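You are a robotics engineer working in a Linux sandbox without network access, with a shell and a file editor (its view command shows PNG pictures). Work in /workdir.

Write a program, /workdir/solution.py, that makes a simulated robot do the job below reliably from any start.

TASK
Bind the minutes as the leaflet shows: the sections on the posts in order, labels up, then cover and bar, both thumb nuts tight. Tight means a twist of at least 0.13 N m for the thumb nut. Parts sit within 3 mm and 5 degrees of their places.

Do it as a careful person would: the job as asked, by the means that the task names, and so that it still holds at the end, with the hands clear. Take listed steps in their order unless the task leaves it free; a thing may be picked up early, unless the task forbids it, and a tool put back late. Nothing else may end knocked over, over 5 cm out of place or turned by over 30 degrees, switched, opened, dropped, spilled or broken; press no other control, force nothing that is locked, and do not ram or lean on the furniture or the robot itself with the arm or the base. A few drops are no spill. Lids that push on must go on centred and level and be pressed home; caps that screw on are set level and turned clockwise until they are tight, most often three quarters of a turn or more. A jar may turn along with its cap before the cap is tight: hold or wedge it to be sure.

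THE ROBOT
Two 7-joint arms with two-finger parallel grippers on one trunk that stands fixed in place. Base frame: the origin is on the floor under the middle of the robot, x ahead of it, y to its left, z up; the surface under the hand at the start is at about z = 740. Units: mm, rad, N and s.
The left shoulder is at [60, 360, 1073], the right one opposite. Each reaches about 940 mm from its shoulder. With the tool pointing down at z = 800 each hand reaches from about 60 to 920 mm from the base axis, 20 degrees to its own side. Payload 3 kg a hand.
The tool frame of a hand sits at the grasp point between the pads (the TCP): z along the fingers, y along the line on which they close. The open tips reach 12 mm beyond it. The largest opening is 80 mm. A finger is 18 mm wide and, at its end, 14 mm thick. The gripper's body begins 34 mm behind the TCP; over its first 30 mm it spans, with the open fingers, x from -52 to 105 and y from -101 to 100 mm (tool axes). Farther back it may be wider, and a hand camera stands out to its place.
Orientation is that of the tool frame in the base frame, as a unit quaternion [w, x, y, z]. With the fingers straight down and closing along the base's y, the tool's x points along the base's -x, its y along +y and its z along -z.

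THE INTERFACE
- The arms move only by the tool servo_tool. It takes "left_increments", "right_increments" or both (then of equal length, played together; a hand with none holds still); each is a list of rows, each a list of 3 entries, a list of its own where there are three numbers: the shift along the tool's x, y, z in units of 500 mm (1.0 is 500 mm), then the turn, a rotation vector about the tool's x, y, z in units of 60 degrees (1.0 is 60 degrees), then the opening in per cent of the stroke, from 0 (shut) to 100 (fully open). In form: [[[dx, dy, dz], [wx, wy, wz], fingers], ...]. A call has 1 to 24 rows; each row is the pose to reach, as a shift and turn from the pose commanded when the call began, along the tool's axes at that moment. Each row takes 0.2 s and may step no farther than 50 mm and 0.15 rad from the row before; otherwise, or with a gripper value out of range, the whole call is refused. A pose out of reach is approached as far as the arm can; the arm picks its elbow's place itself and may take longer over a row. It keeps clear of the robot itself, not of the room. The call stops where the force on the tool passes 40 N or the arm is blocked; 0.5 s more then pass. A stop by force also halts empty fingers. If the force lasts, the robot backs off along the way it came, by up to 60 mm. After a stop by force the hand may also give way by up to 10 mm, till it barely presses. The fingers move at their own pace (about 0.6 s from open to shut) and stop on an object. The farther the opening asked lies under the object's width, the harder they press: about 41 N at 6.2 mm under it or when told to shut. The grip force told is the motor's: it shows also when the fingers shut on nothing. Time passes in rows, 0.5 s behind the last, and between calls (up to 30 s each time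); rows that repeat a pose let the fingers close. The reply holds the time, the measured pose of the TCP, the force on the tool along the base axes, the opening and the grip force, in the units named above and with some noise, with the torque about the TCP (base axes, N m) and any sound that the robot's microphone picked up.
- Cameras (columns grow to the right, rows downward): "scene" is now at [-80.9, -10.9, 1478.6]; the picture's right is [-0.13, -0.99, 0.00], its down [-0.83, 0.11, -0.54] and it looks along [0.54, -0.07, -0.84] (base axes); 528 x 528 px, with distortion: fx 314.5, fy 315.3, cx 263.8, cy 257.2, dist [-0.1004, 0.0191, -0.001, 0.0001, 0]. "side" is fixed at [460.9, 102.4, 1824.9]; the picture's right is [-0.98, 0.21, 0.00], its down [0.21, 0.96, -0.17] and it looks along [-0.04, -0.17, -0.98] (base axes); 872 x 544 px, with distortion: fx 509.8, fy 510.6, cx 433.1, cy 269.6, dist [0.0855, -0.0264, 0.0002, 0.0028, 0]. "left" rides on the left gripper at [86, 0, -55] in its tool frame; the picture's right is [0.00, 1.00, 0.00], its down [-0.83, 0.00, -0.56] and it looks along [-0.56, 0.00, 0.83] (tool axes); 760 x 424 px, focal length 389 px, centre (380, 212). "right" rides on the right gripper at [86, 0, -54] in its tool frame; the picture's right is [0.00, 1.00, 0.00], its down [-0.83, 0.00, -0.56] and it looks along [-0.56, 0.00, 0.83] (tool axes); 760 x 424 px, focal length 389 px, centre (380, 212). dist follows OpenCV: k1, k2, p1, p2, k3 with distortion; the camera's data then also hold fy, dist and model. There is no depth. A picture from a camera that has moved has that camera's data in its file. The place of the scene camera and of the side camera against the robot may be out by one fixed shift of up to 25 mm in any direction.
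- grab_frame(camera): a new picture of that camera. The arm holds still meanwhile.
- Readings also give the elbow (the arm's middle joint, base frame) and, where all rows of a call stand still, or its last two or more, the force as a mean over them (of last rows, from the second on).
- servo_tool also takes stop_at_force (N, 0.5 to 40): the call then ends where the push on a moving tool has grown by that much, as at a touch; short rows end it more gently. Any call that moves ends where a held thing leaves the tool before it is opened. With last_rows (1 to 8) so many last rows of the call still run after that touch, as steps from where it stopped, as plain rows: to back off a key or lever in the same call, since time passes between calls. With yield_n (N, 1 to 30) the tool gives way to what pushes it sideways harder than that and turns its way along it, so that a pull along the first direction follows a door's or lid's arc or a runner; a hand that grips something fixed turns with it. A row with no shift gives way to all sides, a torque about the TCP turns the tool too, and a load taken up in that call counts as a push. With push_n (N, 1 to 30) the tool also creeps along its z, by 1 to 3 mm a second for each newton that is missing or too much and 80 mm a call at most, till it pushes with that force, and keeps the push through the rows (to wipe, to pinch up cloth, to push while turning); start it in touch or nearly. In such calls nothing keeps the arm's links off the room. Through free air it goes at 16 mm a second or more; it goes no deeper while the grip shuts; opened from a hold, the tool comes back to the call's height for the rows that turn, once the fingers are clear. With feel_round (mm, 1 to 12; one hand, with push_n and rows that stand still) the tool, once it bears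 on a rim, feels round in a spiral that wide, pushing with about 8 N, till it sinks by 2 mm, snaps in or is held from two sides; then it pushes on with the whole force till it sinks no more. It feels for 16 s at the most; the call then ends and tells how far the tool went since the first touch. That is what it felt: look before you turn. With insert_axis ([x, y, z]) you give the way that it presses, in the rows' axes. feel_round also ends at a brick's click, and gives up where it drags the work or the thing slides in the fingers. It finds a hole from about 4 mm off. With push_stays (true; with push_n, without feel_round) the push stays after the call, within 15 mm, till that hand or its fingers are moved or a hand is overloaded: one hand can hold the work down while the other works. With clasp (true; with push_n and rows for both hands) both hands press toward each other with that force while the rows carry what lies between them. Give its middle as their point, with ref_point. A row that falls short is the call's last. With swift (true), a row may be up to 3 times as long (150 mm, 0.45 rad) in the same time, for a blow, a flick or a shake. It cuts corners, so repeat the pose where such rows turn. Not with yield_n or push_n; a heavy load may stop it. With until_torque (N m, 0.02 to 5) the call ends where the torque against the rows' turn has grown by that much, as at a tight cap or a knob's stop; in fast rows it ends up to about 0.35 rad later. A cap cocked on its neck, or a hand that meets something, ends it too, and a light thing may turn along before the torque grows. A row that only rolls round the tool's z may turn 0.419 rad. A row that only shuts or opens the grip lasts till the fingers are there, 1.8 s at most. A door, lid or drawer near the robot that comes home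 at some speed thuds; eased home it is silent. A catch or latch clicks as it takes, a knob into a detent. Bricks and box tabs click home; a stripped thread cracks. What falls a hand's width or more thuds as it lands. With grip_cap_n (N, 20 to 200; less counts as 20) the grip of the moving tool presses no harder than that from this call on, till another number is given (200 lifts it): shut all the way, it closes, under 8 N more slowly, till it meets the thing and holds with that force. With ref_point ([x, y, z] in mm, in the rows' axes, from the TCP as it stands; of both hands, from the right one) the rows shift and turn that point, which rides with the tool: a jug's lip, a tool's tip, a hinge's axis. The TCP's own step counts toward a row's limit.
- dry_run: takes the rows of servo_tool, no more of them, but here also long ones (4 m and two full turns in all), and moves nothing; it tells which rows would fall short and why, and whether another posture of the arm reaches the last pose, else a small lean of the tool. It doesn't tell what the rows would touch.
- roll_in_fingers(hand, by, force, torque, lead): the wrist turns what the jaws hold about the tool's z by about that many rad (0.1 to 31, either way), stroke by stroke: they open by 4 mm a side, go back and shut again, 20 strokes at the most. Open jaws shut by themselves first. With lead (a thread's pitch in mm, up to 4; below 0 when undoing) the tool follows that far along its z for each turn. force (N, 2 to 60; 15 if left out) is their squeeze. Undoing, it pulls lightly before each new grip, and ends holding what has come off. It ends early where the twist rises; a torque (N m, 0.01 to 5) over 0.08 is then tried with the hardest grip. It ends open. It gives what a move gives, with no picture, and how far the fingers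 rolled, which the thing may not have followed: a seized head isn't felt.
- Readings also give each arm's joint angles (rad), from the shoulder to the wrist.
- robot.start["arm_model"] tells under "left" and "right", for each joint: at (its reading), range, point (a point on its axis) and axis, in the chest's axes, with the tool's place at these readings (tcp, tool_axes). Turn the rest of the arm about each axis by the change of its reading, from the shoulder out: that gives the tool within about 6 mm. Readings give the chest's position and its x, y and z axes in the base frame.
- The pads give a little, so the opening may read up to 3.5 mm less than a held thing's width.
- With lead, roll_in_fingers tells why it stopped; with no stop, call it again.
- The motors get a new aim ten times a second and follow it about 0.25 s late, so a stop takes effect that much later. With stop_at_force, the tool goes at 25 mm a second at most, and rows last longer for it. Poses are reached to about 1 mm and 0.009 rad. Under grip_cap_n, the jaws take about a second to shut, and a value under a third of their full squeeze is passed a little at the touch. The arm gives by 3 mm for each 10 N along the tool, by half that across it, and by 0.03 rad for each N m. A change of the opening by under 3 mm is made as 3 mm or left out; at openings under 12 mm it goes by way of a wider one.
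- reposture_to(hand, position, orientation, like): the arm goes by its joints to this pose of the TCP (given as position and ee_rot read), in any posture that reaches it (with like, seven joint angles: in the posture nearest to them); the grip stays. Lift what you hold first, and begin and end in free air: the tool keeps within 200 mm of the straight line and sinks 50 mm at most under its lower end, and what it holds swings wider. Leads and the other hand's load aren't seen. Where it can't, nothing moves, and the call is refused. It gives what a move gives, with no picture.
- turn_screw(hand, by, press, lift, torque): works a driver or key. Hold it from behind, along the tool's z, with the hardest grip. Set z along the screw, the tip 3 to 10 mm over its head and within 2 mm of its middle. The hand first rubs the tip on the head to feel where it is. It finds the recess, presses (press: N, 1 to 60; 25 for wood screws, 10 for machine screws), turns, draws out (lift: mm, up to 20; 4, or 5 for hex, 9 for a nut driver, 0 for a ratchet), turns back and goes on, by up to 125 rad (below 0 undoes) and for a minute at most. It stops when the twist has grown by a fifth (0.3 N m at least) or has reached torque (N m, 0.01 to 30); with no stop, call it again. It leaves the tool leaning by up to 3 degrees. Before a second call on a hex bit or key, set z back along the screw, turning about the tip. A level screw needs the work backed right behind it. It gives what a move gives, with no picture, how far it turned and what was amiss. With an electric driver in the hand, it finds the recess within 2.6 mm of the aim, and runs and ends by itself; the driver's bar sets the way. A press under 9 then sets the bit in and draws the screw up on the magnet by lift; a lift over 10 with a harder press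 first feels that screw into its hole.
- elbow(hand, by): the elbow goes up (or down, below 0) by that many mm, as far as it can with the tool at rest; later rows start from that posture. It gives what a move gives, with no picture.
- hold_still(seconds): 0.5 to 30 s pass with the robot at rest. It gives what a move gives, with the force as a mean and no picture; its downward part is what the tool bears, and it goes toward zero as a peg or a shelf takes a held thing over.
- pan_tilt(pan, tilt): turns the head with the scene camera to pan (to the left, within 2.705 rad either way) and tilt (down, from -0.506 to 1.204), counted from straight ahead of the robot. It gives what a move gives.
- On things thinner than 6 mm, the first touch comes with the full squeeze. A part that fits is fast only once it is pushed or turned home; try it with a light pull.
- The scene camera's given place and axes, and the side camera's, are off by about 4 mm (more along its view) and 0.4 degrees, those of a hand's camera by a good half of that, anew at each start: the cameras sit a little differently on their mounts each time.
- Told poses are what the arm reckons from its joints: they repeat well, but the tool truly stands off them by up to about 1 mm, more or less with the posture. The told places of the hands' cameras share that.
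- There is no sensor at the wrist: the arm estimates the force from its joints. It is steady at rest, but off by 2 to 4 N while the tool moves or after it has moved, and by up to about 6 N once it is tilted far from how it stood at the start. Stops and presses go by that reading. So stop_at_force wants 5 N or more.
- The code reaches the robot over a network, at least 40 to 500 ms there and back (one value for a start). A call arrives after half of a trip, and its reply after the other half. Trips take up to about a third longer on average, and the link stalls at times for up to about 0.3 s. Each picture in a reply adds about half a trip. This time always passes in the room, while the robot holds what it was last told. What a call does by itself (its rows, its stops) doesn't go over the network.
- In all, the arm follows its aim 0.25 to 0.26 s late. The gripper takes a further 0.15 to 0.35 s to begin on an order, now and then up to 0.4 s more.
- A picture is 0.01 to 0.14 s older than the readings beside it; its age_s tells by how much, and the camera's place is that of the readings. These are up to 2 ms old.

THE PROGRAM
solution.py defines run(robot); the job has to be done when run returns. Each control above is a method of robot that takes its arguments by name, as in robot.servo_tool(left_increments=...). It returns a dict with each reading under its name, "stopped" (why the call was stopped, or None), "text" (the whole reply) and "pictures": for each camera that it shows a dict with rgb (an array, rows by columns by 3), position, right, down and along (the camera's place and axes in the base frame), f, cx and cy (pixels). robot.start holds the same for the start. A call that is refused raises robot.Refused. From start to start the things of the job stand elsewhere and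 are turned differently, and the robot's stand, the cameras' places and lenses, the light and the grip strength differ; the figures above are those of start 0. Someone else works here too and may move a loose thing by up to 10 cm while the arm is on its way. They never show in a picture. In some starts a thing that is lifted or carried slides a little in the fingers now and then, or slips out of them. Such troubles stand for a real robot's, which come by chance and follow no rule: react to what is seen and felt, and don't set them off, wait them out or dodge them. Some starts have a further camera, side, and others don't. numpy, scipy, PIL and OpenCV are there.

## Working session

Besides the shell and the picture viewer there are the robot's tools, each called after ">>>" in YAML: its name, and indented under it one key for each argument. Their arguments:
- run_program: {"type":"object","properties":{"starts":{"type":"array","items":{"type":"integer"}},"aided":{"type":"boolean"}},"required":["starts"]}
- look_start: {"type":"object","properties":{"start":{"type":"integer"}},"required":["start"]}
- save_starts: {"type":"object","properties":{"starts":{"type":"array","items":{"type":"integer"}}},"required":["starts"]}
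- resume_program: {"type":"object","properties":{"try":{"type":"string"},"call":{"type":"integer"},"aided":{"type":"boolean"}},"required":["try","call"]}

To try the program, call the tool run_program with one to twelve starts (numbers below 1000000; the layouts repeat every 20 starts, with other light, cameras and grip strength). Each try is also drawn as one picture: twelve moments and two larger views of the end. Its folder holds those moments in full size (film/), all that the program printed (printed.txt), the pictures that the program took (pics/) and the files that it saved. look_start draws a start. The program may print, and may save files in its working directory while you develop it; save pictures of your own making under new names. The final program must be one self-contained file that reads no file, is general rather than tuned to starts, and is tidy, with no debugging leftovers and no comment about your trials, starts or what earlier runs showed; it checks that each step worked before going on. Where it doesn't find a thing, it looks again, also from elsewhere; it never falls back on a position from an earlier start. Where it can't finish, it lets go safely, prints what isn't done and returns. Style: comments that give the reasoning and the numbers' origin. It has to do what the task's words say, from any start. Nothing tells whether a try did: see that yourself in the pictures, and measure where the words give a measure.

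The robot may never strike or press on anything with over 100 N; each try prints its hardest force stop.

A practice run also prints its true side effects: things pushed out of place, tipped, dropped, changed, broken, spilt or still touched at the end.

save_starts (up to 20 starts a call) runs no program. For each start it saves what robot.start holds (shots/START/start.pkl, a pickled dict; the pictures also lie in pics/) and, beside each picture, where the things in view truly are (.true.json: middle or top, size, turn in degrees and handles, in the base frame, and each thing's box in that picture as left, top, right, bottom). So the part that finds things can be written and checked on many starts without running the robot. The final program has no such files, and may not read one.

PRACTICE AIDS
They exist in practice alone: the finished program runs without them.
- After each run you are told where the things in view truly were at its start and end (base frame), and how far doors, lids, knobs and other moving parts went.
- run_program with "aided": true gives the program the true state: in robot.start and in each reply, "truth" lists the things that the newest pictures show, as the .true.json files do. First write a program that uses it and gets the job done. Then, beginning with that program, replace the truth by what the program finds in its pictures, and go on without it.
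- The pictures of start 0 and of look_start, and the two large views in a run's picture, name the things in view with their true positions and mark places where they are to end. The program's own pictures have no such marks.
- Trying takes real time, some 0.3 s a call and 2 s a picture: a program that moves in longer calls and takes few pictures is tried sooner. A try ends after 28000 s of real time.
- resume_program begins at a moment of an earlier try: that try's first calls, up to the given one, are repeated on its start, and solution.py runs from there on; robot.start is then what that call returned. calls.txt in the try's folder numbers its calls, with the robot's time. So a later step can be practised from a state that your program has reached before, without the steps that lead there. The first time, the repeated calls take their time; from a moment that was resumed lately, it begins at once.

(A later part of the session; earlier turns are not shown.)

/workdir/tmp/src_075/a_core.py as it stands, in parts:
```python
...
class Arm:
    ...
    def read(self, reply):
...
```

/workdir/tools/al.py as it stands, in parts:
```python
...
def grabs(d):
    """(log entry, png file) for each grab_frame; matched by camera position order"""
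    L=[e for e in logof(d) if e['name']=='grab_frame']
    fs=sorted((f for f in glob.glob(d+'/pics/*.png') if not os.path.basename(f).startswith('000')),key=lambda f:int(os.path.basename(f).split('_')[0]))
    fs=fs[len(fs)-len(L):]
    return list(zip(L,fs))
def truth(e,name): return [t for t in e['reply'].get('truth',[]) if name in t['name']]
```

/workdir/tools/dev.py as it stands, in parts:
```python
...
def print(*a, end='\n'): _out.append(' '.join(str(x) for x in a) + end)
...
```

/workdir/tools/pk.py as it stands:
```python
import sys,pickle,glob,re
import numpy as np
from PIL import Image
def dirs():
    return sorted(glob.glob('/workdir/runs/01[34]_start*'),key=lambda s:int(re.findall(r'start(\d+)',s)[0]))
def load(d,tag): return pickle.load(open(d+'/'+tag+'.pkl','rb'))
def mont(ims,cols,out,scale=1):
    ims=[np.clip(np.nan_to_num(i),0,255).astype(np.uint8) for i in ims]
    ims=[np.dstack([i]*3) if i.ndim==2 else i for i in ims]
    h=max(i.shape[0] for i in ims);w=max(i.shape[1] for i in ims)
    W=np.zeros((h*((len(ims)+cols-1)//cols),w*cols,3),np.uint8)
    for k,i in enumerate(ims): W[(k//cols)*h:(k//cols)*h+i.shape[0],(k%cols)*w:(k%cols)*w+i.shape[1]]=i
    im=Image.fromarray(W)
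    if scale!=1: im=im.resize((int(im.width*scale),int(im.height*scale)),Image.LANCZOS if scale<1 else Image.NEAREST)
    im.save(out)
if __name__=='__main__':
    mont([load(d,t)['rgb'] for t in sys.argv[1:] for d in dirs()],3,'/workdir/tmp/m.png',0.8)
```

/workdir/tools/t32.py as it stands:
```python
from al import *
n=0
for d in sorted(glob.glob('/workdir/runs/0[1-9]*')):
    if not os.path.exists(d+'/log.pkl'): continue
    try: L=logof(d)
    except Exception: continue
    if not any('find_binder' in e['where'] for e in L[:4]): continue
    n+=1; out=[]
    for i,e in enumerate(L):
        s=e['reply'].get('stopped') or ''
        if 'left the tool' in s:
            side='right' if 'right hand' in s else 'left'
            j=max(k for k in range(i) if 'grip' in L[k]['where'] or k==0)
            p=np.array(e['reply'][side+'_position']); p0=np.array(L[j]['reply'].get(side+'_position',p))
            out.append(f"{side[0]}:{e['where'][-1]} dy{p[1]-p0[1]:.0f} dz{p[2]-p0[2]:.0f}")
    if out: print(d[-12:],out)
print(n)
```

>>> run_program:
  starts: [401,409]
  aided: true

```text
start 401: the program ran to its end; ended at 603 s after 333 calls; force stops 0; side effects: none; picture: runs/078_start401/film.png
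truly, at the start (base frame, mm): orange section middle [558.0, -168.0, 829.0], turned 39.0 degrees; purple section middle [558.0, -285.0, 829.0], turned 38.0 degrees; blue section middle [558.0, -90.0, 829.0], turned 37.0 degrees; green section middle [558.0, -207.0, 829.0], turned 37.0 degrees; yellow section middle [558.0, -129.0, 829.0], turned 36.0 degrees; red section middle [558.0, -246.0, 829.0], turned 36.0 degrees; binder cover middle [558.0, -324.0, 825.0], turned -52.0 degrees; clamp bar middle [568.0, 260.0, 763.0], turned -90.0 degrees; thumb nut middle [691.0, 250.0, 756.0], turned 149.0 degrees; thumb nut middle [435.0, 351.0, 756.0], turned 85.0 degrees; binder back middle [573.0, 70.0, 774.0], turned -90.0 degrees; binding board middle [538.0, 50.0, 764.0], turned -90.0 degrees; binder leaflet middle [821.0, -41.0, 873.0], turned -93.0 degrees
truly, at the end (base frame, mm): orange section middle [572.0, 137.0, 778.0], turned -95.0 degrees; purple section middle [558.0, -285.0, 829.0], turned 50.0 degrees; blue section middle [558.0, -91.0, 829.0], turned 50.0 degrees; green section middle [558.0, -207.0, 829.0], turned 49.0 degrees; yellow section middle [558.0, -129.0, 829.0], turned 48.0 degrees; red section middle [558.0, -246.0, 829.0], turned 47.0 degrees; binder cover middle [558.0, -324.0, 825.0], turned -44.0 degrees; clamp bar middle [568.0, 260.0, 763.0], turned -90.0 degrees; thumb nut middle [567.0, 359.0, 756.0], turned 149.0 degrees; thumb nut middle [435.0, 351.0, 756.0], turned 84.0 degrees; binder back middle [576.0, 144.0, 774.0], turned -91.0 degrees; binding board middle [538.0, 50.0, 764.0], turned -90.0 degrees; binder leaflet middle [821.0, -41.0, 873.0], turned -93.0 degrees; white lead middle [644.0, -540.0, 743.0]



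orange y-42 z326 t0 @52 U(-8,76,86) U(243,39,5) U(242,37,15) U(237,33,20) U(237,33,20) U(236,33,20) U(236,33,20) U(236,33,20) U(236,33,20) U(236,33,20) U(236,33,20) FAILED 332 olour} sheet did not go on the posts")
<run_path>.Trouble: the orange sheet did not go on the posts
 0 hook fails 0 blocked

start 409: the program ran to its end; ended at 1170 s after 621 calls; force stops 0; side effects: none; picture: runs/078_start409/film.png
truly, at the start (base frame, mm): orange section middle [608.0, -268.0, 829.0], turned 32.0 degrees; purple section middle [608.0, -385.0, 829.0], turned 32.0 degrees; blue section middle [608.0, -190.0, 829.0], turned 31.0 degrees; green section middle [608.0, -307.0, 829.0], turned 31.0 degrees; yellow section middle [608.0, -229.0, 829.0], turned 30.0 degrees; red section middle [608.0, -346.0, 829.0], turned 30.0 degrees; binder cover middle [608.0, -424.0, 825.0], turned -46.0 degrees; clamp bar middle [618.0, 160.0, 763.0], turned -90.0 degrees; thumb nut middle [713.0, 313.0, 756.0], turned 110.0 degrees; thumb nut middle [698.0, 95.0, 756.0], turned -106.0 degrees; binder back middle [623.0, -30.0, 774.0], turned -90.0 degrees; binding board middle [588.0, -50.0, 764.0], turned -90.0 degrees; white lead middle [694.0, -640.0, 743.0]; white plug middle [785.0, -604.0, 747.0], turned -90.0 degrees; white plug middle [785.0, -676.0, 747.0], turned -90.0 degrees
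truly, at the end (base frame, mm): orange section middle [625.0, 38.0, 755.0], turned -90.0 degrees; purple section middle [624.0, 38.0, 760.0], turned -90.0 degrees; blue section middle [625.0, 39.0, 765.0], turned -90.0 degrees; green section middle [600.0, -152.0, 780.0], turned 90.0 degrees; yellow section middle [608.0, -231.0, 830.0], turned -90.0 degrees; red section middle [608.0, -346.0, 829.0], turned 49.0 degrees; binder cover middle [608.0, -424.0, 825.0], turned -22.0 degrees; clamp bar middle [618.0, 160.0, 763.0], turned -90.0 degrees; thumb nut middle [713.0, 313.0, 756.0], turned 110.0 degrees; thumb nut middle [618.0, 262.0, 756.0], turned -105.0 degrees; binding board middle [588.0, -50.0, 764.0], turned -90.0 degrees; binder back middle [624.0, 45.0, 774.0], turned -90.0 degrees; binder leaflet middle [881.0, -14.0, 873.0], turned -92.0 degrees



orange y102 z250 t0 @52 D(188,8,-1) D(184,8,-0) D(149,9,4) D(88,9,3) ok 
purple y-82 z326 t0 @191 U(-52,72,83) ok 
blue y39 z200 t0 @249 D(124,17,8) D(148,19,9) D(91,20,10) ok 
green y-116 z210 t0 @367 U(-113,73,90) D(77,38,-7) D(69,31,-15) D(47,35,-18) D(40,37,-20) D(39,37,-20) D(39,37,-20) D(39,37,-20) D(39,37,-20) D(39,36,-20) D(39,37,-20) FAILED 620 colour} sheet did not go on the posts")
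<run_path>.Trouble: the green sheet did not go on the posts
 0 hook fails 0 blocked
```

View /workdir/runs/078_start401/film.png

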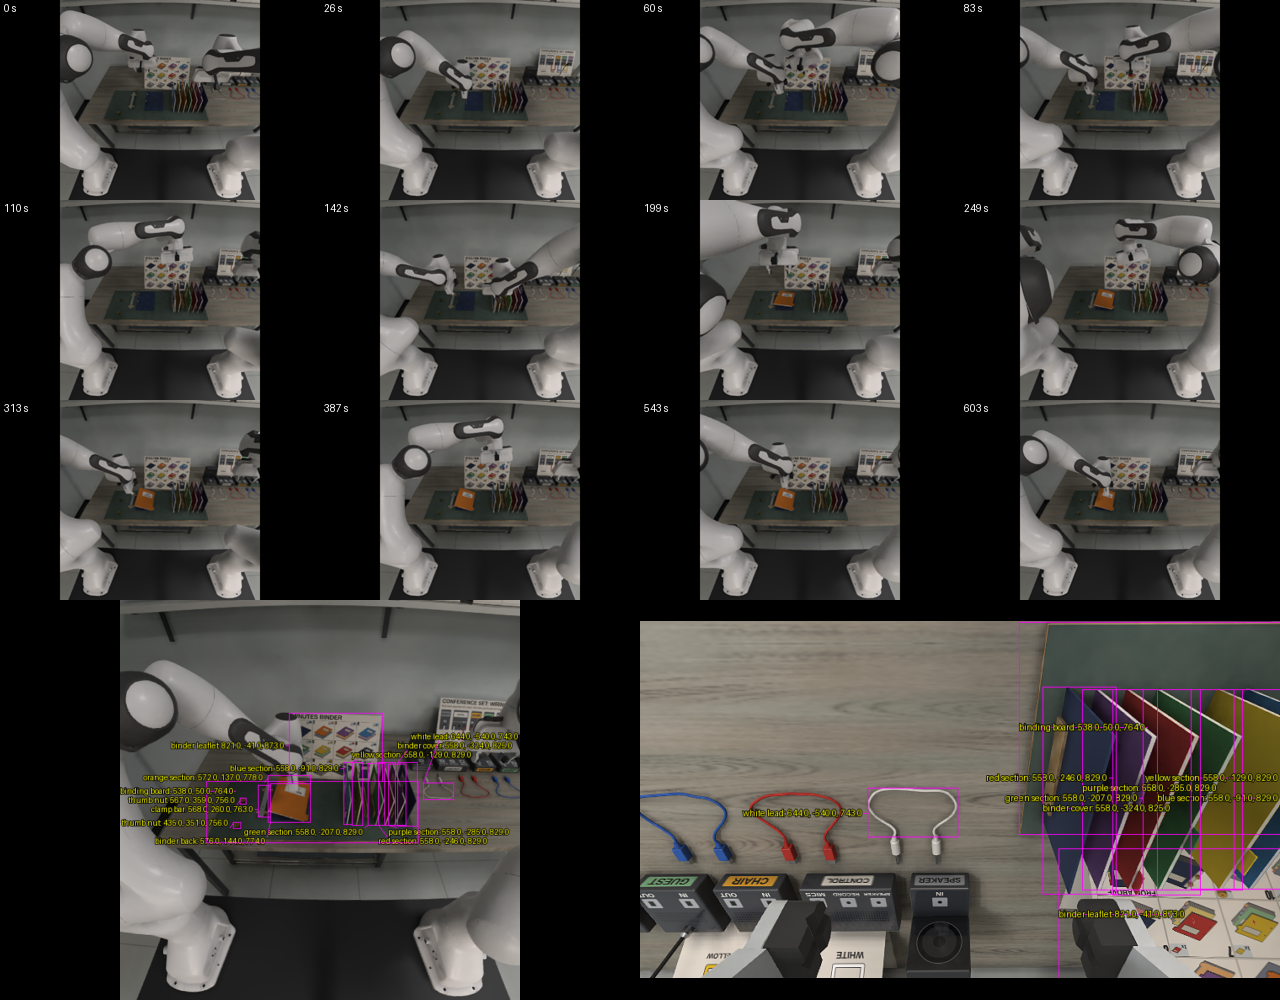

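```bash
cd /workdir && sed -n '/--- \|rack \[/,$p' runs/078_start401/out.txt | cut -c1-170 | head -70; cat tools/lg.py
```

```text
rack [559.66 -95.22 899.11] 0.1580357468483308 [ 0.  7.  8. 11.  7. 11.] [-18.  50. -86.  18.  84. -50.]
posts [0.2 0.5 0.3] -0.01 [0.75, 0.8]
posts [-0.  -1.   0.5] -0.2 [0.82, 0.82]
posts [0.2 0.5 0.1] -0.08 [0.8, 0.8]
edge [0. 0. 0.] 0.81
!! 51 play2 None ['heard: thud']
saved drop_52 clock 84.0
sheet 3 [-22.73 -40.53  24.8 ] [ 1.   -0.01 -0.01] [-0.01 -1.    0.03] 0.61
sheet 4 [  -5.   -114.33  -80.29] [ 1.   -0.04 -0.02] [ 0.01 -0.37  0.93] 0.46
sheet 5 [-4.47 -0.17 61.39] [ 1.   -0.03  0.09] [0.   0.94 0.33] 0.36
in rack [-0.02 -7.91 76.35] [0.   0.08 1.  ] [0.14 0.48]
label up True
posts [0.2 0.2 0.1] -0.04 [0.82, 0.81]
posts [-0.3 -0.   0.1] 0.03 [0.82, 0.83]
holes [  1.4 -10.3  16.1] [ 1.4 -2.3 -3.9] 0.73 0.65 [ 2.5 -0.1  0.1]
posts [0.  0.  0.2] -0.19 [0.73, 0.77]
holes [-0.2  0.9  4.2] [-0.2 -0.1  0.2] -0.14 0.62 [ 2.8 -0.2 -1.2]
holes [-0.4 -0.7 -2.4] [-0.4  1.1  0.5] -0.03 0.68 [ 2.7  1.2 -0.6]
posts [ 3.1  1.1 -1.4] 0.8 [0.53, 0.72]
posts [ 3.1  2.7 -1. ] -0.92 [0.59, 0.66]
flat [ 0.56 -0.72] 0.2 0.33
!! 102 press_down stopped in row 4 (left hand): the force on the tool changed by as much as was asked; the c []
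posts [ 0.2 -2.6 -1.7] 1.71 [0.56, 0.7]
posts [ 0.1 -0.8 -1.9] 0.02 [0.6, 0.67]
sheet 3 [ 13.77 242.72  39.35] [ 0.96 -0.06 -0.26] [ 0.25 -0.08  0.96] 0.75
in rack [ 11.05  84.09 105.97] [0.26 0.52 0.81] [0.78 0.15]
label up True
posts [ 0.1 -2.7 -1.9] 1.69 [0.56, 0.67]
off [-3.  21.  -2.4]
!! 137 drag stopped in row 5 (left hand): the force on the tool changed by as much as was asked; the c []
sheet 3 [ 12.91 242.49  37.38] [ 0.99 -0.06 -0.11] [ 0.09 -0.25  0.96] 0.74
in rack [  8.2   83.18 101.39] [0.29 0.51 0.81] [0.77 0.17]
label up True
posts [-1.   0.2  2.7] 3.03 [0.51, 0.5]
off [-3.9 20.7 -2. ]
!! 158 drag stopped in row 7 (left hand): the force on the tool changed by as much as was asked; the c []
sheet 3 [ 13.31 237.02  33.34] [ 1.   -0.07 -0.  ] [-0.02 -0.34  0.94] 0.74
in rack [ 12.64  85.65 104.37] [0.23 0.54 0.81] [0.77 0.2 ]
label up True
posts [ 0.5  0.4 -6.7] -2.29 [0.49, 0.7]
off [-3.4 15.3 -2.8]
!! 179 drag stopped in row 5 (left hand): the force on the tool changed by as much as was asked; the c []
sheet 3 [ 13.3  236.67  33.36] [ 1.   -0.07 -0.  ] [-0.02 -0.34  0.94] 0.74
in rack [ 19.67  87.48 105.1 ] [0.15 0.57 0.81] [0.76 0.19]
label up True
posts [ 0.6  0.5 -6.6] -2.68 [0.5, 0.68]
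off [-3.3 14.9 -2.9]
!! 200 drag stopped in row 5 (left hand): the force on the tool changed by as much as was asked; the c []
sheet 3 [ 12.55 236.23  33.46] [ 1.   -0.08 -0.01] [-0.01 -0.34  0.94] 0.74
in rack [  6.19  83.23 105.65] [0.29 0.51 0.81] [0.76 0.2 ]
label up True
posts [-1.5 -0.6  0.9] 7.86 [0.46, 0.66]
off [-11.4  16.8 -11.3]
!! 221 drag stopped in row 5 (left hand): the force on the tool changed by as much as was asked; the c []
sheet 3 [ 12.45 236.03  33.39] [ 1.   -0.08 -0.01] [-0.02 -0.34  0.94] 0.74
in rack [  6.64  81.13 104.99] [0.33 0.48 0.81] [0.76 0.2 ]
label up True
posts [ 0.3 -1.1 -1.6] 0.95 [0.48, 0.55]
off [-11.5  16.6 -11.4]
!! 243 drag stopped in row 5 (left hand): the force on the tool changed by as much as was asked; the c []
sheet 3 [ 12.55 236.01  33.06] [ 1.   -0.08 -0.  ] [-0.02 -0.34  0.94] 0.75
in rack [  7.58  82.09 105.15] [0.32 0.5  0.81] [0.77 0.2 ]
label up True
posts [ 0.4 -1.5 -1.9] 1.12 [0.46, 0.55]
off [-11.4  16.6 -11.5]
!! 266 drag stopped in row 5 (left hand): the force on the tool changed by as much as was asked; the c []
sheet 3 [ 13.04 236.37  33.34] [ 1.   -0.08 -0.01] [-0.02 -0.34  0.94] 0.75
in rack [  5.68  80.25 103.76] [0.34 0.48 0.81] [0.76 0.19]
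label up True
posts [ 2.5  2.6 -7.1] -10.88 [0.51, 0.53]
import sys,pickle,numpy as np
d=sys.argv[1]; a,b=int(sys.argv[2]),int(sys.argv[3]); side=sys.argv[4]; names=sys.argv[5:]
for e in pickle.load(open(d+'/log.pkl','rb')):
    if a<=e['n']<=b:
        r=e['reply']
        t=[(x['name'].split()[-1][:4],[int(v) for v in x['centre']],x.get('yaw'),x.get('tilt')) for x in r.get('truth',[]) if any(n in x['name'] for n in names) and 'centre' in x]
        print(e['n'],e['name'][:5],e['where'][-1],r.get('clock'),r.get(side+'_position'),r.get(side+'_force'),r.get(side+'_opening'),str(r.get('stopped') or '')[:40],*t)
```

```bash
cd /workdir && cat tools/al.py; python - <<'E'
import sys; sys.path.insert(0,'tools')
from al import *
G=grabs('runs/078_start401')
for e,f in G:
    if 75<=e['n']<=160: print(e['n'],e['where'],f.split('/')[-1],[(np.round(x['centre'],1).tolist(),x.get('yaw'),x.get('tilt')) for x in truth(e,'orange')])
E
```

```text
import sys,glob; sys.path.insert(0,'/workdir/tools')
from pk import *
for _f in sorted(glob.glob('/workdir/src/[a-y]_*.py')): exec(compile(open(_f).read(),_f,'exec'))
np.set_printoptions(precision=2,suppress=True,linewidth=200)
import json
from PIL import Image
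def lp(f,mount=np.zeros(6)):
    f=f.replace('.png',''); j=json.load(open(f+'.json')); j['rgb']=np.array(Image.open(f+'.png').convert('RGB')); return View(j,mount)
def overlay(v,uv,pts,half=(20,25),k=6):
    u,w=np.round(uv).astype(int)
    im=cv2.resize(np.pad(v.rgb,((80,80),(80,80),(0,0)))[w+80-half[1]:w+80+half[1],u+80-half[0]:u+80+half[0]],None,fx=k,fy=k,interpolation=cv2.INTER_NEAREST)
    for q in pts: cv2.circle(im,tuple(np.round((q-[u-half[0],w-half[1]]+.5)*k).astype(int).tolist()),1,(0,255,255),-1)
    return im
def tipline(v,top,uv):
    body=np.vstack([circle(top,POST_TOP_R),circle(top-POST_CHAMFER*Z,POST_R),circle(top-8*Z,POST_R)])
    return outline(v,body,40)[0]+uv-v.project(top)
import pickle,os
def logof(d): return pickle.load(open(d+'/log.pkl','rb'))
def grabs(d):
    """(log entry, png file) for each grab_frame; matched by camera position order"""
    L=[e for e in logof(d) if e['name']=='grab_frame']
    fs=sorted((f for f in glob.glob(d+'/pics/*.png') if not os.path.basename(f).startswith('000')),key=lambda f:int(os.path.basename(f).split('_')[0]))
    fs=fs[len(fs)-len(L):]
    return list(zip(L,fs))
def truth(e,name): return [t for t in e['reply'].get('truth',[]) if name in t['name']]
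79 ['measure_posts', 'look_from'] 101_left.png [([560.0, -100.0, 830.0], 89.0, 91)]
88 ['thread', 'hook'] 111_left.png [([575.0, 140.0, 857.0], -90.0, 36)]
90 ['thread', 'hook'] 113_left.png [([572.0, 151.0, 845.0], -91.0, 36)]
92 ['thread', 'hook'] 116_left.png [([572.0, 148.0, 838.0], -90.0, 35)]
98 ['measure_posts', 'look_from'] 123_left.png [([571.0, 141.0, 786.0], -95.0, 14)]
100 ['measure_posts', 'look_from'] 126_left.png [([571.0, 141.0, 786.0], -95.0, 14)]
105 ['measure_posts', 'look_from'] 131_left.png [([571.0, 141.0, 787.0], -95.0, 15)]
107 ['measure_posts', 'look_from'] 133_left.png [([571.0, 141.0, 787.0], -95.0, 15)]
110 ['find_binder', 'look_from'] 137_left.png [([571.0, 141.0, 787.0], -95.0, 15)]
112 ['find_binder', 'look_from'] 139_left.png [([571.0, 141.0, 787.0], -95.0, 15)]
114 ['find_binder', 'look_from'] 141_left.png [([571.0, 141.0, 787.0], -95.0, 15)]
116 ['find_binder', 'look_from'] 144_left.png [([571.0, 141.0, 787.0], -95.0, 15)]
118 ['find_binder', 'look_from'] 146_left.png [([571.0, 141.0, 787.0], -95.0, 15)]
122 ['survey_rack', 'look_from'] 150_right.png [([571.0, 141.0, 787.0], -95.0, 15)]
124 ['survey_rack', 'look_from'] 153_right.png [([571.0, 141.0, 787.0], -95.0, 15)]
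126 ['survey_rack', 'look_from'] 155_right.png [([571.0, 141.0, 787.0], -95.0, 15)]
129 ['find_sheet', 'look_from'] 158_left.png [([571.0, 141.0, 787.0], -95.0, 15)]
131 ['find_sheet', 'look_from'] 161_left.png [([571.0, 141.0, 787.0], -95.0, 15)]
133 ['find_sheet', 'look_from'] 163_left.png [([571.0, 141.0, 787.0], -95.0, 15)]
135 ['bind', 'mend'] 165_left.png [([571.0, 141.0, 787.0], -95.0, 15)]
143 ['survey_rack', 'look_from'] 174_right.png [([571.0, 142.0, 783.0], -95.0, 15)]
145 ['survey_rack', 'look_from'] 177_right.png [([571.0, 142.0, 783.0], -95.0, 15)]
147 ['survey_rack', 'look_from'] 179_right.png [([571.0, 142.0, 783.0], -95.0, 15)]
150 ['find_sheet', 'look_from'] 182_left.png [([571.0, 142.0, 783.0], -95.0, 15)]
152 ['find_sheet', 'look_from'] 185_left.png [([571.0, 142.0, 783.0], -95.0, 15)]
154 ['find_sheet', 'look_from'] 187_left.png [([571.0, 142.0, 783.0], -95.0, 15)]
156 ['bind', 'mend'] 189_left.png [([571.0, 142.0, 783.0], -95.0, 15)]
```

```bash
cd /workdir && cat tools/mont.py | head -20; P=runs/078_start401/pics; python tools/mont.py tmp/m.png 2 1.6 $P/113_left.png $P/116_left.png $P/123_left.png $P/126_left.png $P/165_left.png $P/189_left.png; python tools/lg.py runs/078_start401 88 104 right orange back
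```

```text
import sys
from PIL import Image
import numpy as np
# usage: mont.py out cols gain files...
out,cols,gain=sys.argv[1],int(sys.argv[2]),float(sys.argv[3]); fs=sys.argv[4:]
ims=[Image.open(f).convert('RGB') for f in fs]
w=max(i.width for i in ims);h=max(i.height for i in ims)
W=Image.new('RGB',(w*cols,h*((len(ims)+cols-1)//cols)))
for k,i in enumerate(ims):
    a=np.array(i)
    a=(255*(a/255.)**(1/gain)).astype(np.uint8)
    W.paste(Image.fromarray(a),((k%cols)*w,(k//cols)*h))
W.save(out)
88 grab_ hook None None None None  ('sect', [575, 140, 857], -90.0, 36) ('back', [573, 142, 774], -90.0, 0)
89 servo play2 156.6 [484.8, 84.9, 895.1] [2.8, -0.2, -1.2] 1.6  ('sect', [572, 151, 845], -91.0, 36) ('back', [573, 142, 774], -90.0, 0)
90 grab_ hook None None None None  ('sect', [572, 151, 845], -91.0, 36) ('back', [573, 142, 774], -90.0, 0)
91 servo play2 159.3 [484.9, 81.4, 886.1] [2.7, 1.2, -0.6] 1.6  ('sect', [572, 148, 838], -90.0, 35) ('back', [573, 141, 774], -90.0, 0)
92 grab_ hook None None None None  ('sect', [572, 148, 838], -90.0, 35) ('back', [573, 141, 774], -90.0, 0)
93 servo play2 162.4 [484.9, 81.1, 885.3] [1.5, 0.0, 0.6] 80.0  ('sect', [572, 139, 815], -93.0, 19) ('back', [573, 141, 774], -90.0, 0)
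94 servo play2 167.8 [485.7, 88.9, 803.9] [1.1, 0.5, -1.0] 80.0  ('sect', [571, 141, 786], -95.0, 14) ('back', [575, 144, 774], -91.0, 0)
95 servo play2 170.0 [485.8, 68.0, 796.8] [1.4, -0.4, -1.7] 80.0  ('sect', [571, 141, 786], -95.0, 14) ('back', [575, 144, 774], -91.0, 0)
96 servo play2 173.3 [483.6, -125.8, 1075.1] [1.5, 0.0, -0.5] 80.0  ('sect', [571, 141, 786], -95.0, 14) ('back', [575, 144, 774], -91.0, 0)
97 servo look_from 174.9 [483.6, -125.8, 1075.1] [1.5, 0.0, -0.5] 80.0  ('sect', [571, 141, 786], -95.0, 14) ('back', [575, 144, 774], -91.0, 0)
98 grab_ look_from None None None None  ('sect', [571, 141, 786], -95.0, 14) ('back', [575, 144, 774], -91.0, 0)
99 servo look_from 177.0 [483.9, -124.8, 1075.1] [0.3, 0.8, -0.9] 80.0  ('sect', [571, 141, 786], -95.0, 14) ('back', [575, 144, 774], -91.0, 0)
100 grab_ look_from None None None None  ('sect', [571, 141, 786], -95.0, 14) ('back', [575, 144, 774], -91.0, 0)
101 servo press_down 178.5 [483.7, -125.0, 1075.1] [1.9, 0.7, -1.0] 80.0  ('sect', [571, 141, 786], -95.0, 14) ('back', [575, 144, 774], -91.0, 0)
102 servo press_down 179.8 [483.9, -124.9, 1075.1] [2.0, 0.7, -1.1] 80.0 stopped in row 4 (left hand): the force  ('sect', [571, 141, 787], -95.0, 15) ('back', [575, 144, 774], -91.0, 0)
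103 servo press_down 180.8 [484.1, -124.8, 1075.1] [2.4, 1.0, -1.5] 80.0  ('sect', [571, 141, 787], -95.0, 15) ('back', [575, 144, 774], -91.0, 0)
104 servo look_from 182.8 [483.9, -124.8, 1075.1] [0.8, 0.9, -2.1] 80.0  ('sect', [571, 141, 787], -95.0, 15) ('back', [575, 144, 774], -91.0, 0)
```

View /workdir/tmp/m.png

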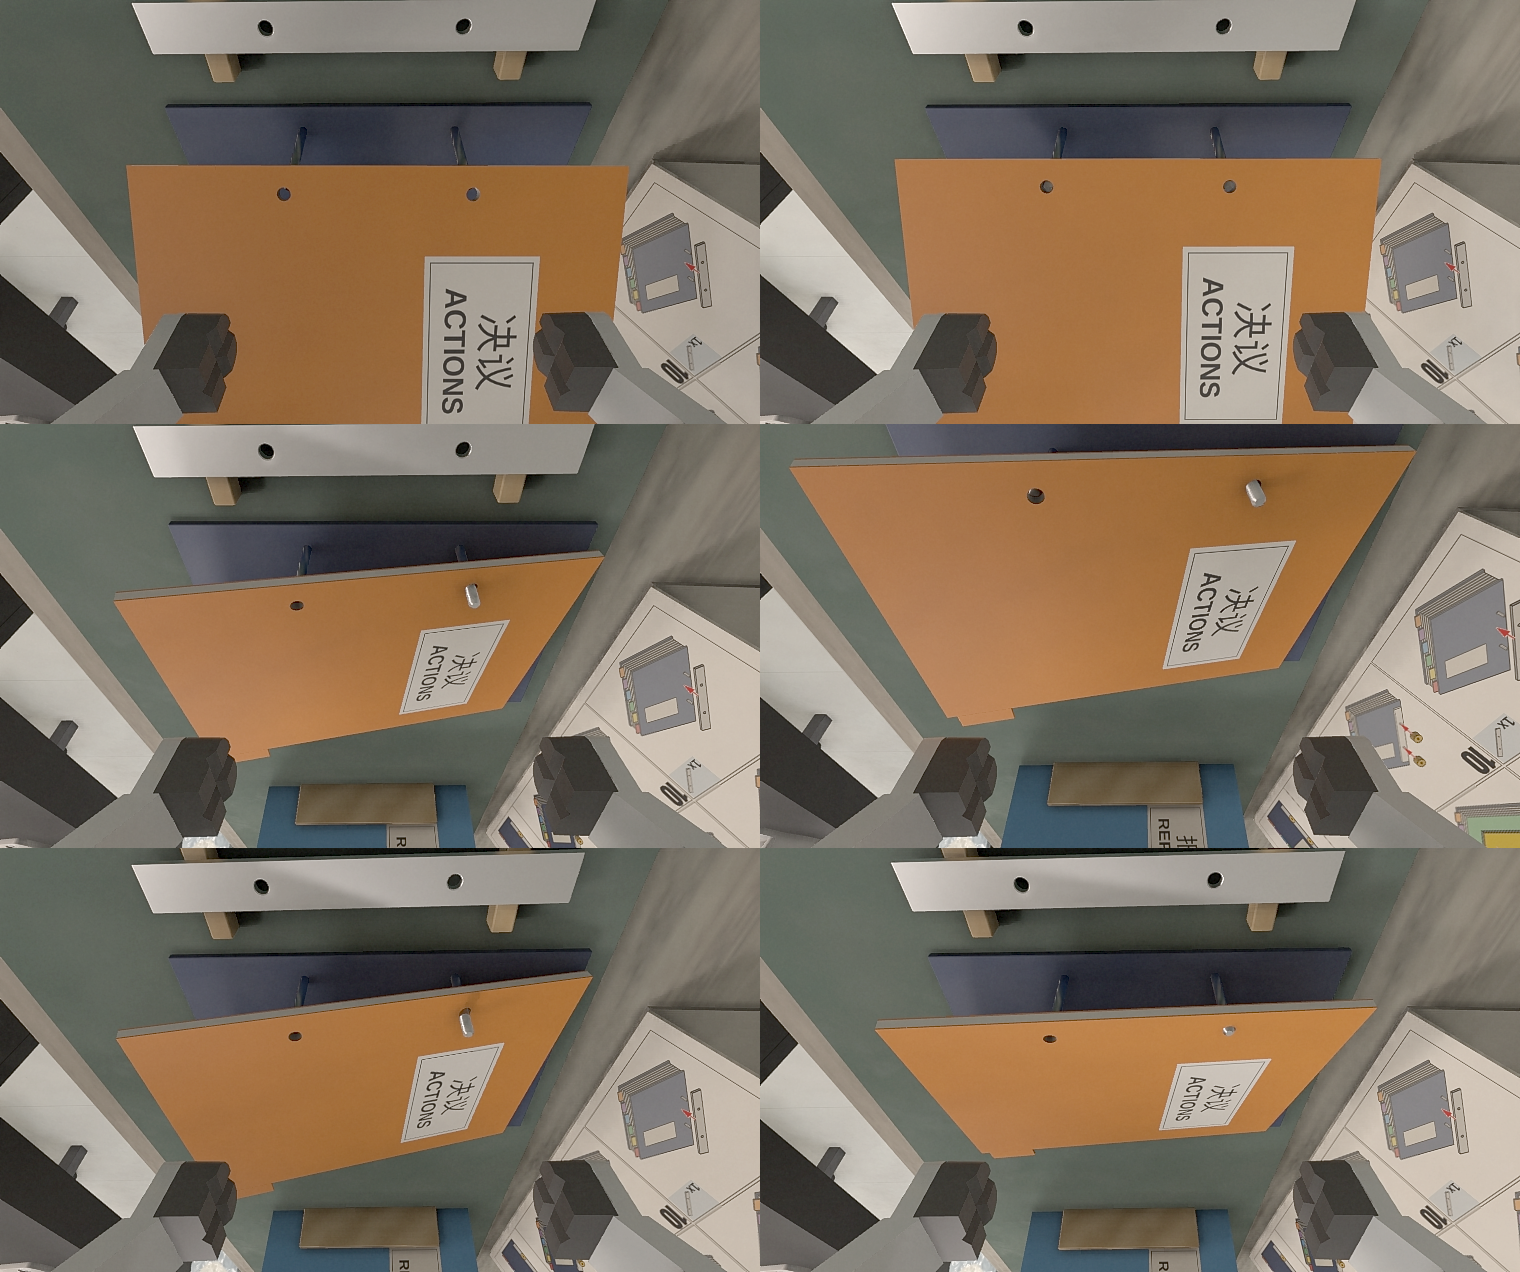

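```bash
cd /workdir && grep -n "saved drop_368" runs/078_start409/out.txt; sed -n '/saved drop_36/,$p' runs/078_start409/out.txt | cut -c1-150 | head -48; python tools/lg.py runs/078_start409 385 402 right green | grep -v grab_
```

```text
saved drop_367 clock 675.0
sheet 2 [   2.1  -122.46   70.95] [ 1.   -0.02 -0.02] [-0.01 -0.99  0.14] 0.52
sheet 3 [   2.31 -120.18   74.22] [ 1.   -0.01 -0.02] [-0.01 -0.99  0.14] 0.47
sheet 4 [   2.02 -119.74   75.01] [ 1.   -0.02 -0.03] [-0.02 -0.99  0.14] 0.48
in rack [   3.12 -112.92   72.63] [0. 0. 1.] [0.65 0.74]
label up True
posts [-0.1  0.3  0. ] -0.06 [0.75, 0.7]
edge [-0.  -3.5  0. ] 0.76
posts [-0.1 -0.1  0.1] -0.02 [0.73, 0.69]
!! 400 play2 stopped in row 6 (right hand): the held thing left the tool; the commanded pose is now the ['heard: thud']
sheet 3 [-17.15  76.59  38.07] [ 0.99 -0.16  0.04] [-0.02  0.13  0.99] 0.91
in rack [-14.12  62.74  60.58] [0.2  0.55 0.81] [0.94 0.5 ]
label up False
posts [-0.  -0.1 -0.1] 0.05 [0.72, 0.67]
off [-17.1 115.6  -9.2]
!! 420 drag stopped in row 5 (left hand): the force on the tool changed by as much as was asked; the c []
!! 421 drag stopped in row 4 (left hand): the force on the tool changed by as much as was asked; the c []
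sheet 3 [-14.17  69.13  31.48] [ 0.99 -0.15  0.06] [-0.02  0.26  0.96] 0.91
in rack [-11.06  57.11  60.6 ] [0.18 0.56 0.81] [0.95 0.47]
label up False
posts [0.3 0.2 0. ] -0.15 [0.72, 0.68]
off [-14.2 108.1  -8.7]
!! 442 drag stopped in row 5 (left hand): the force on the tool changed by as much as was asked; the c []
!! 443 drag stopped in row 7 (left hand): the force on the tool changed by as much as was asked; the c []
sheet 3 [-11.12  47.43  34.58] [ 1.   -0.01  0.02] [-0.02  0.31  0.95] 0.93
in rack [-7.2  49.52 66.93] [0.01 0.59 0.81] [0.95 0.43]
label up False
posts [0.  0.  0.1] 0.09 [0.71, 0.69]
off [-11.1  86.4  -0.7]
!! 464 drag stopped in row 5 (left hand): the force on the tool changed by as much as was asked; the c []
!! 465 drag stopped in row 4 (left hand): the force on the tool changed by as much as was asked; the c []
sheet 3 [-8.1  39.65 36.95] [1.   0.01 0.01] [-0.01  0.34  0.94] 0.93
in rack [-7.8  29.89 59.78] [0.14 0.57 0.81] [0.93 0.42]
label up False
posts [-0.2  0.2  0. ] -0.07 [0.72, 0.69]
off [-8.1 78.7  0.3]
!! 486 drag stopped in row 6 (left hand): the force on the tool changed by as much as was asked; the c []
!! 487 drag stopped in row 3 (left hand): the force on the tool changed by as much as was asked; the c []
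sheet 3 [-7.61 39.18 36.95] [1.   0.01 0.01] [-0.01  0.34  0.94] 0.94
in rack [-7.21 31.98 62.2 ] [0.13 0.57 0.81] [0.93 0.42]
label up False
posts [-0.   0.1  0.1] 0.03 [0.71, 0.7]
off [-7.6 78.2  0.5]
!! 508 drag stopped in row 5 (left hand): the force on the tool changed by as much as was asked; the c []
!! 509 drag stopped in row 3 (left hand): the force on the tool changed by as much as was asked; the c []
sheet 3 [-7.26 39.17 36.64] [1.   0.01 0.01] [-0.01  0.34  0.94] 0.93
in rack [-3.73 41.77 71.53] [0.01 0.59 0.81] [0.94 0.42]
label up False
386 servo look_from 709.8 [419.5, -566.2, 1119.9] [-1.0, 0.2, 1.0] 80.1  ('sect', [609, -307, 829], 87.0, 90)
387 servo look_from 710.6 [419.5, -566.0, 1120.0] [-0.7, 0.2, 1.0] 80.1  ('sect', [609, -307, 829], 87.0, 90)
389 servo mend 716.9 [419.3, -566.1, 1120.0] [-1.2, -0.5, 0.6] 80.1  ('sect', [609, -307, 829], 87.0, 90)
391 servo park 721.9 [419.5, -565.9, 1120.0] [0.0, -0.5, 0.8] 80.1  ('sect', [609, -307, 829], 87.0, 90)
392 servo play2 724.4 [583.3, -304.2, 1081.5] [-1.9, -0.6, -0.4] 80.1  ('sect', [609, -307, 829], 87.0, 90)
394 servo play2 726.6 [594.4, -308.4, 933.1] [-0.7, -0.6, 1.0] 22.4  ('sect', [609, -307, 829], 87.0, 90)
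395 servo play2 729.2 [594.5, -307.6, 889.1] [-0.3, -0.1, 1.1] 22.4  ('sect', [609, -307, 829], 87.0, 90)
396 servo play2 731.2 [594.5, -307.6, 889.0] [-0.6, 0.3, 0.9] 4.9  ('sect', [609, -308, 829], -90.0, 90)
397 servo look_from 735.2 [594.4, -307.6, 889.0] [-0.9, 0.9, 1.1] 4.9  ('sect', [609, -308, 830], -90.0, 90)
399 servo play2 737.9 [593.8, -307.9, 1074.6] [0.3, 0.6, 0.0] 4.9  ('sect', [608, -308, 1015], -64.0, 90)
400 servo play2 740.6 [599.3, -144.1, 1030.9] [-0.9, 0.8, -0.7] 0.0 stopped in row 6 (right hand): the held  ('sect', [590, -113, 782], 80.0, 172)
401 servo play2 742.2 [599.5, -144.2, 1030.8] [-0.9, -0.2, -0.1] 22.0  ('sect', [590, -113, 782], 80.0, 172)
402 servo park 746.8 [599.1, -144.6, 1030.9] [0.1, 0.5, 0.7] 22.0  ('sect', [590, -113, 782], 80.0, 172)
```

```bash
cd /workdir && python - <<'E'
import glob,re,numpy as np,collections
rows=[]
for f in sorted(glob.glob('runs/*/out.txt')):
    n=int(f.split('/')[1][:3])
    if n<48: continue
    L=open(f).read().split('\n'); new=False; last=None
    for l in L:
        if 'saved drop' in l or 'left the tool' in l: new=True
        if l.startswith('sheet '): last=l
        if l.startswith('label up') and new:
            new=False
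            if last:
                v=[float(x) for x in re.findall(r'-?\d+\.?\d*',last)]
                if len(v)>=11: rows.append((f.split('/')[1],l[9],round(v[2]),round(v[3]),round(np.degrees(np.arctan2(-v[8],v[9]))),v[10]))
            last=None
print(len(rows))
u=sorted(set((r[1],r[2],r[3],r[4]) for r in rows if abs(r[3]-0)<200 and r[5]>0.6),key=lambda r:r[1])
print(' '.join(f'{a}({b},{c},{d})' for a,b,c,d in u))
E
python tools/t32.py 2>&1 | tail -40
```

```text
11
F(-78,104,-77) F(14,80,-87) F(77,38,-7) T(88,9,3) F(124,17,8) F(188,8,-1) T(202,14,-1) F(207,8,-1)
s/028_start7 ['r:hook dy253 dz185']
s/028_start8 ['r:hook dy193 dz185']
031_start109 ['l:pick_nut dy0 dz71', 'l:pick_nut dy-0 dz63']
061_start300 ['l:lay_bar dy-129 dz59']
076_start401 ['r:lift_to dy-1 dz77']
076_start404 ['r:lift_to dy0 dz108', 'l:lift_to dy0 dz53']
076_start405 ['l:lift_to dy-0 dz70']
076_start409 ['l:lift_to dy-0 dz53', 'r:carry dy227 dz59', 'r:carry dy102 dz185', 'r:carry dy125 dz59']
077_start409 ['r:play2 dy194 dz56']
077_start412 ['l:lift_to dy1 dz56']
077_start415 ['r:play2 dy228 dz59']
078_start409 ['r:play2 dy164 dz142']
46
```

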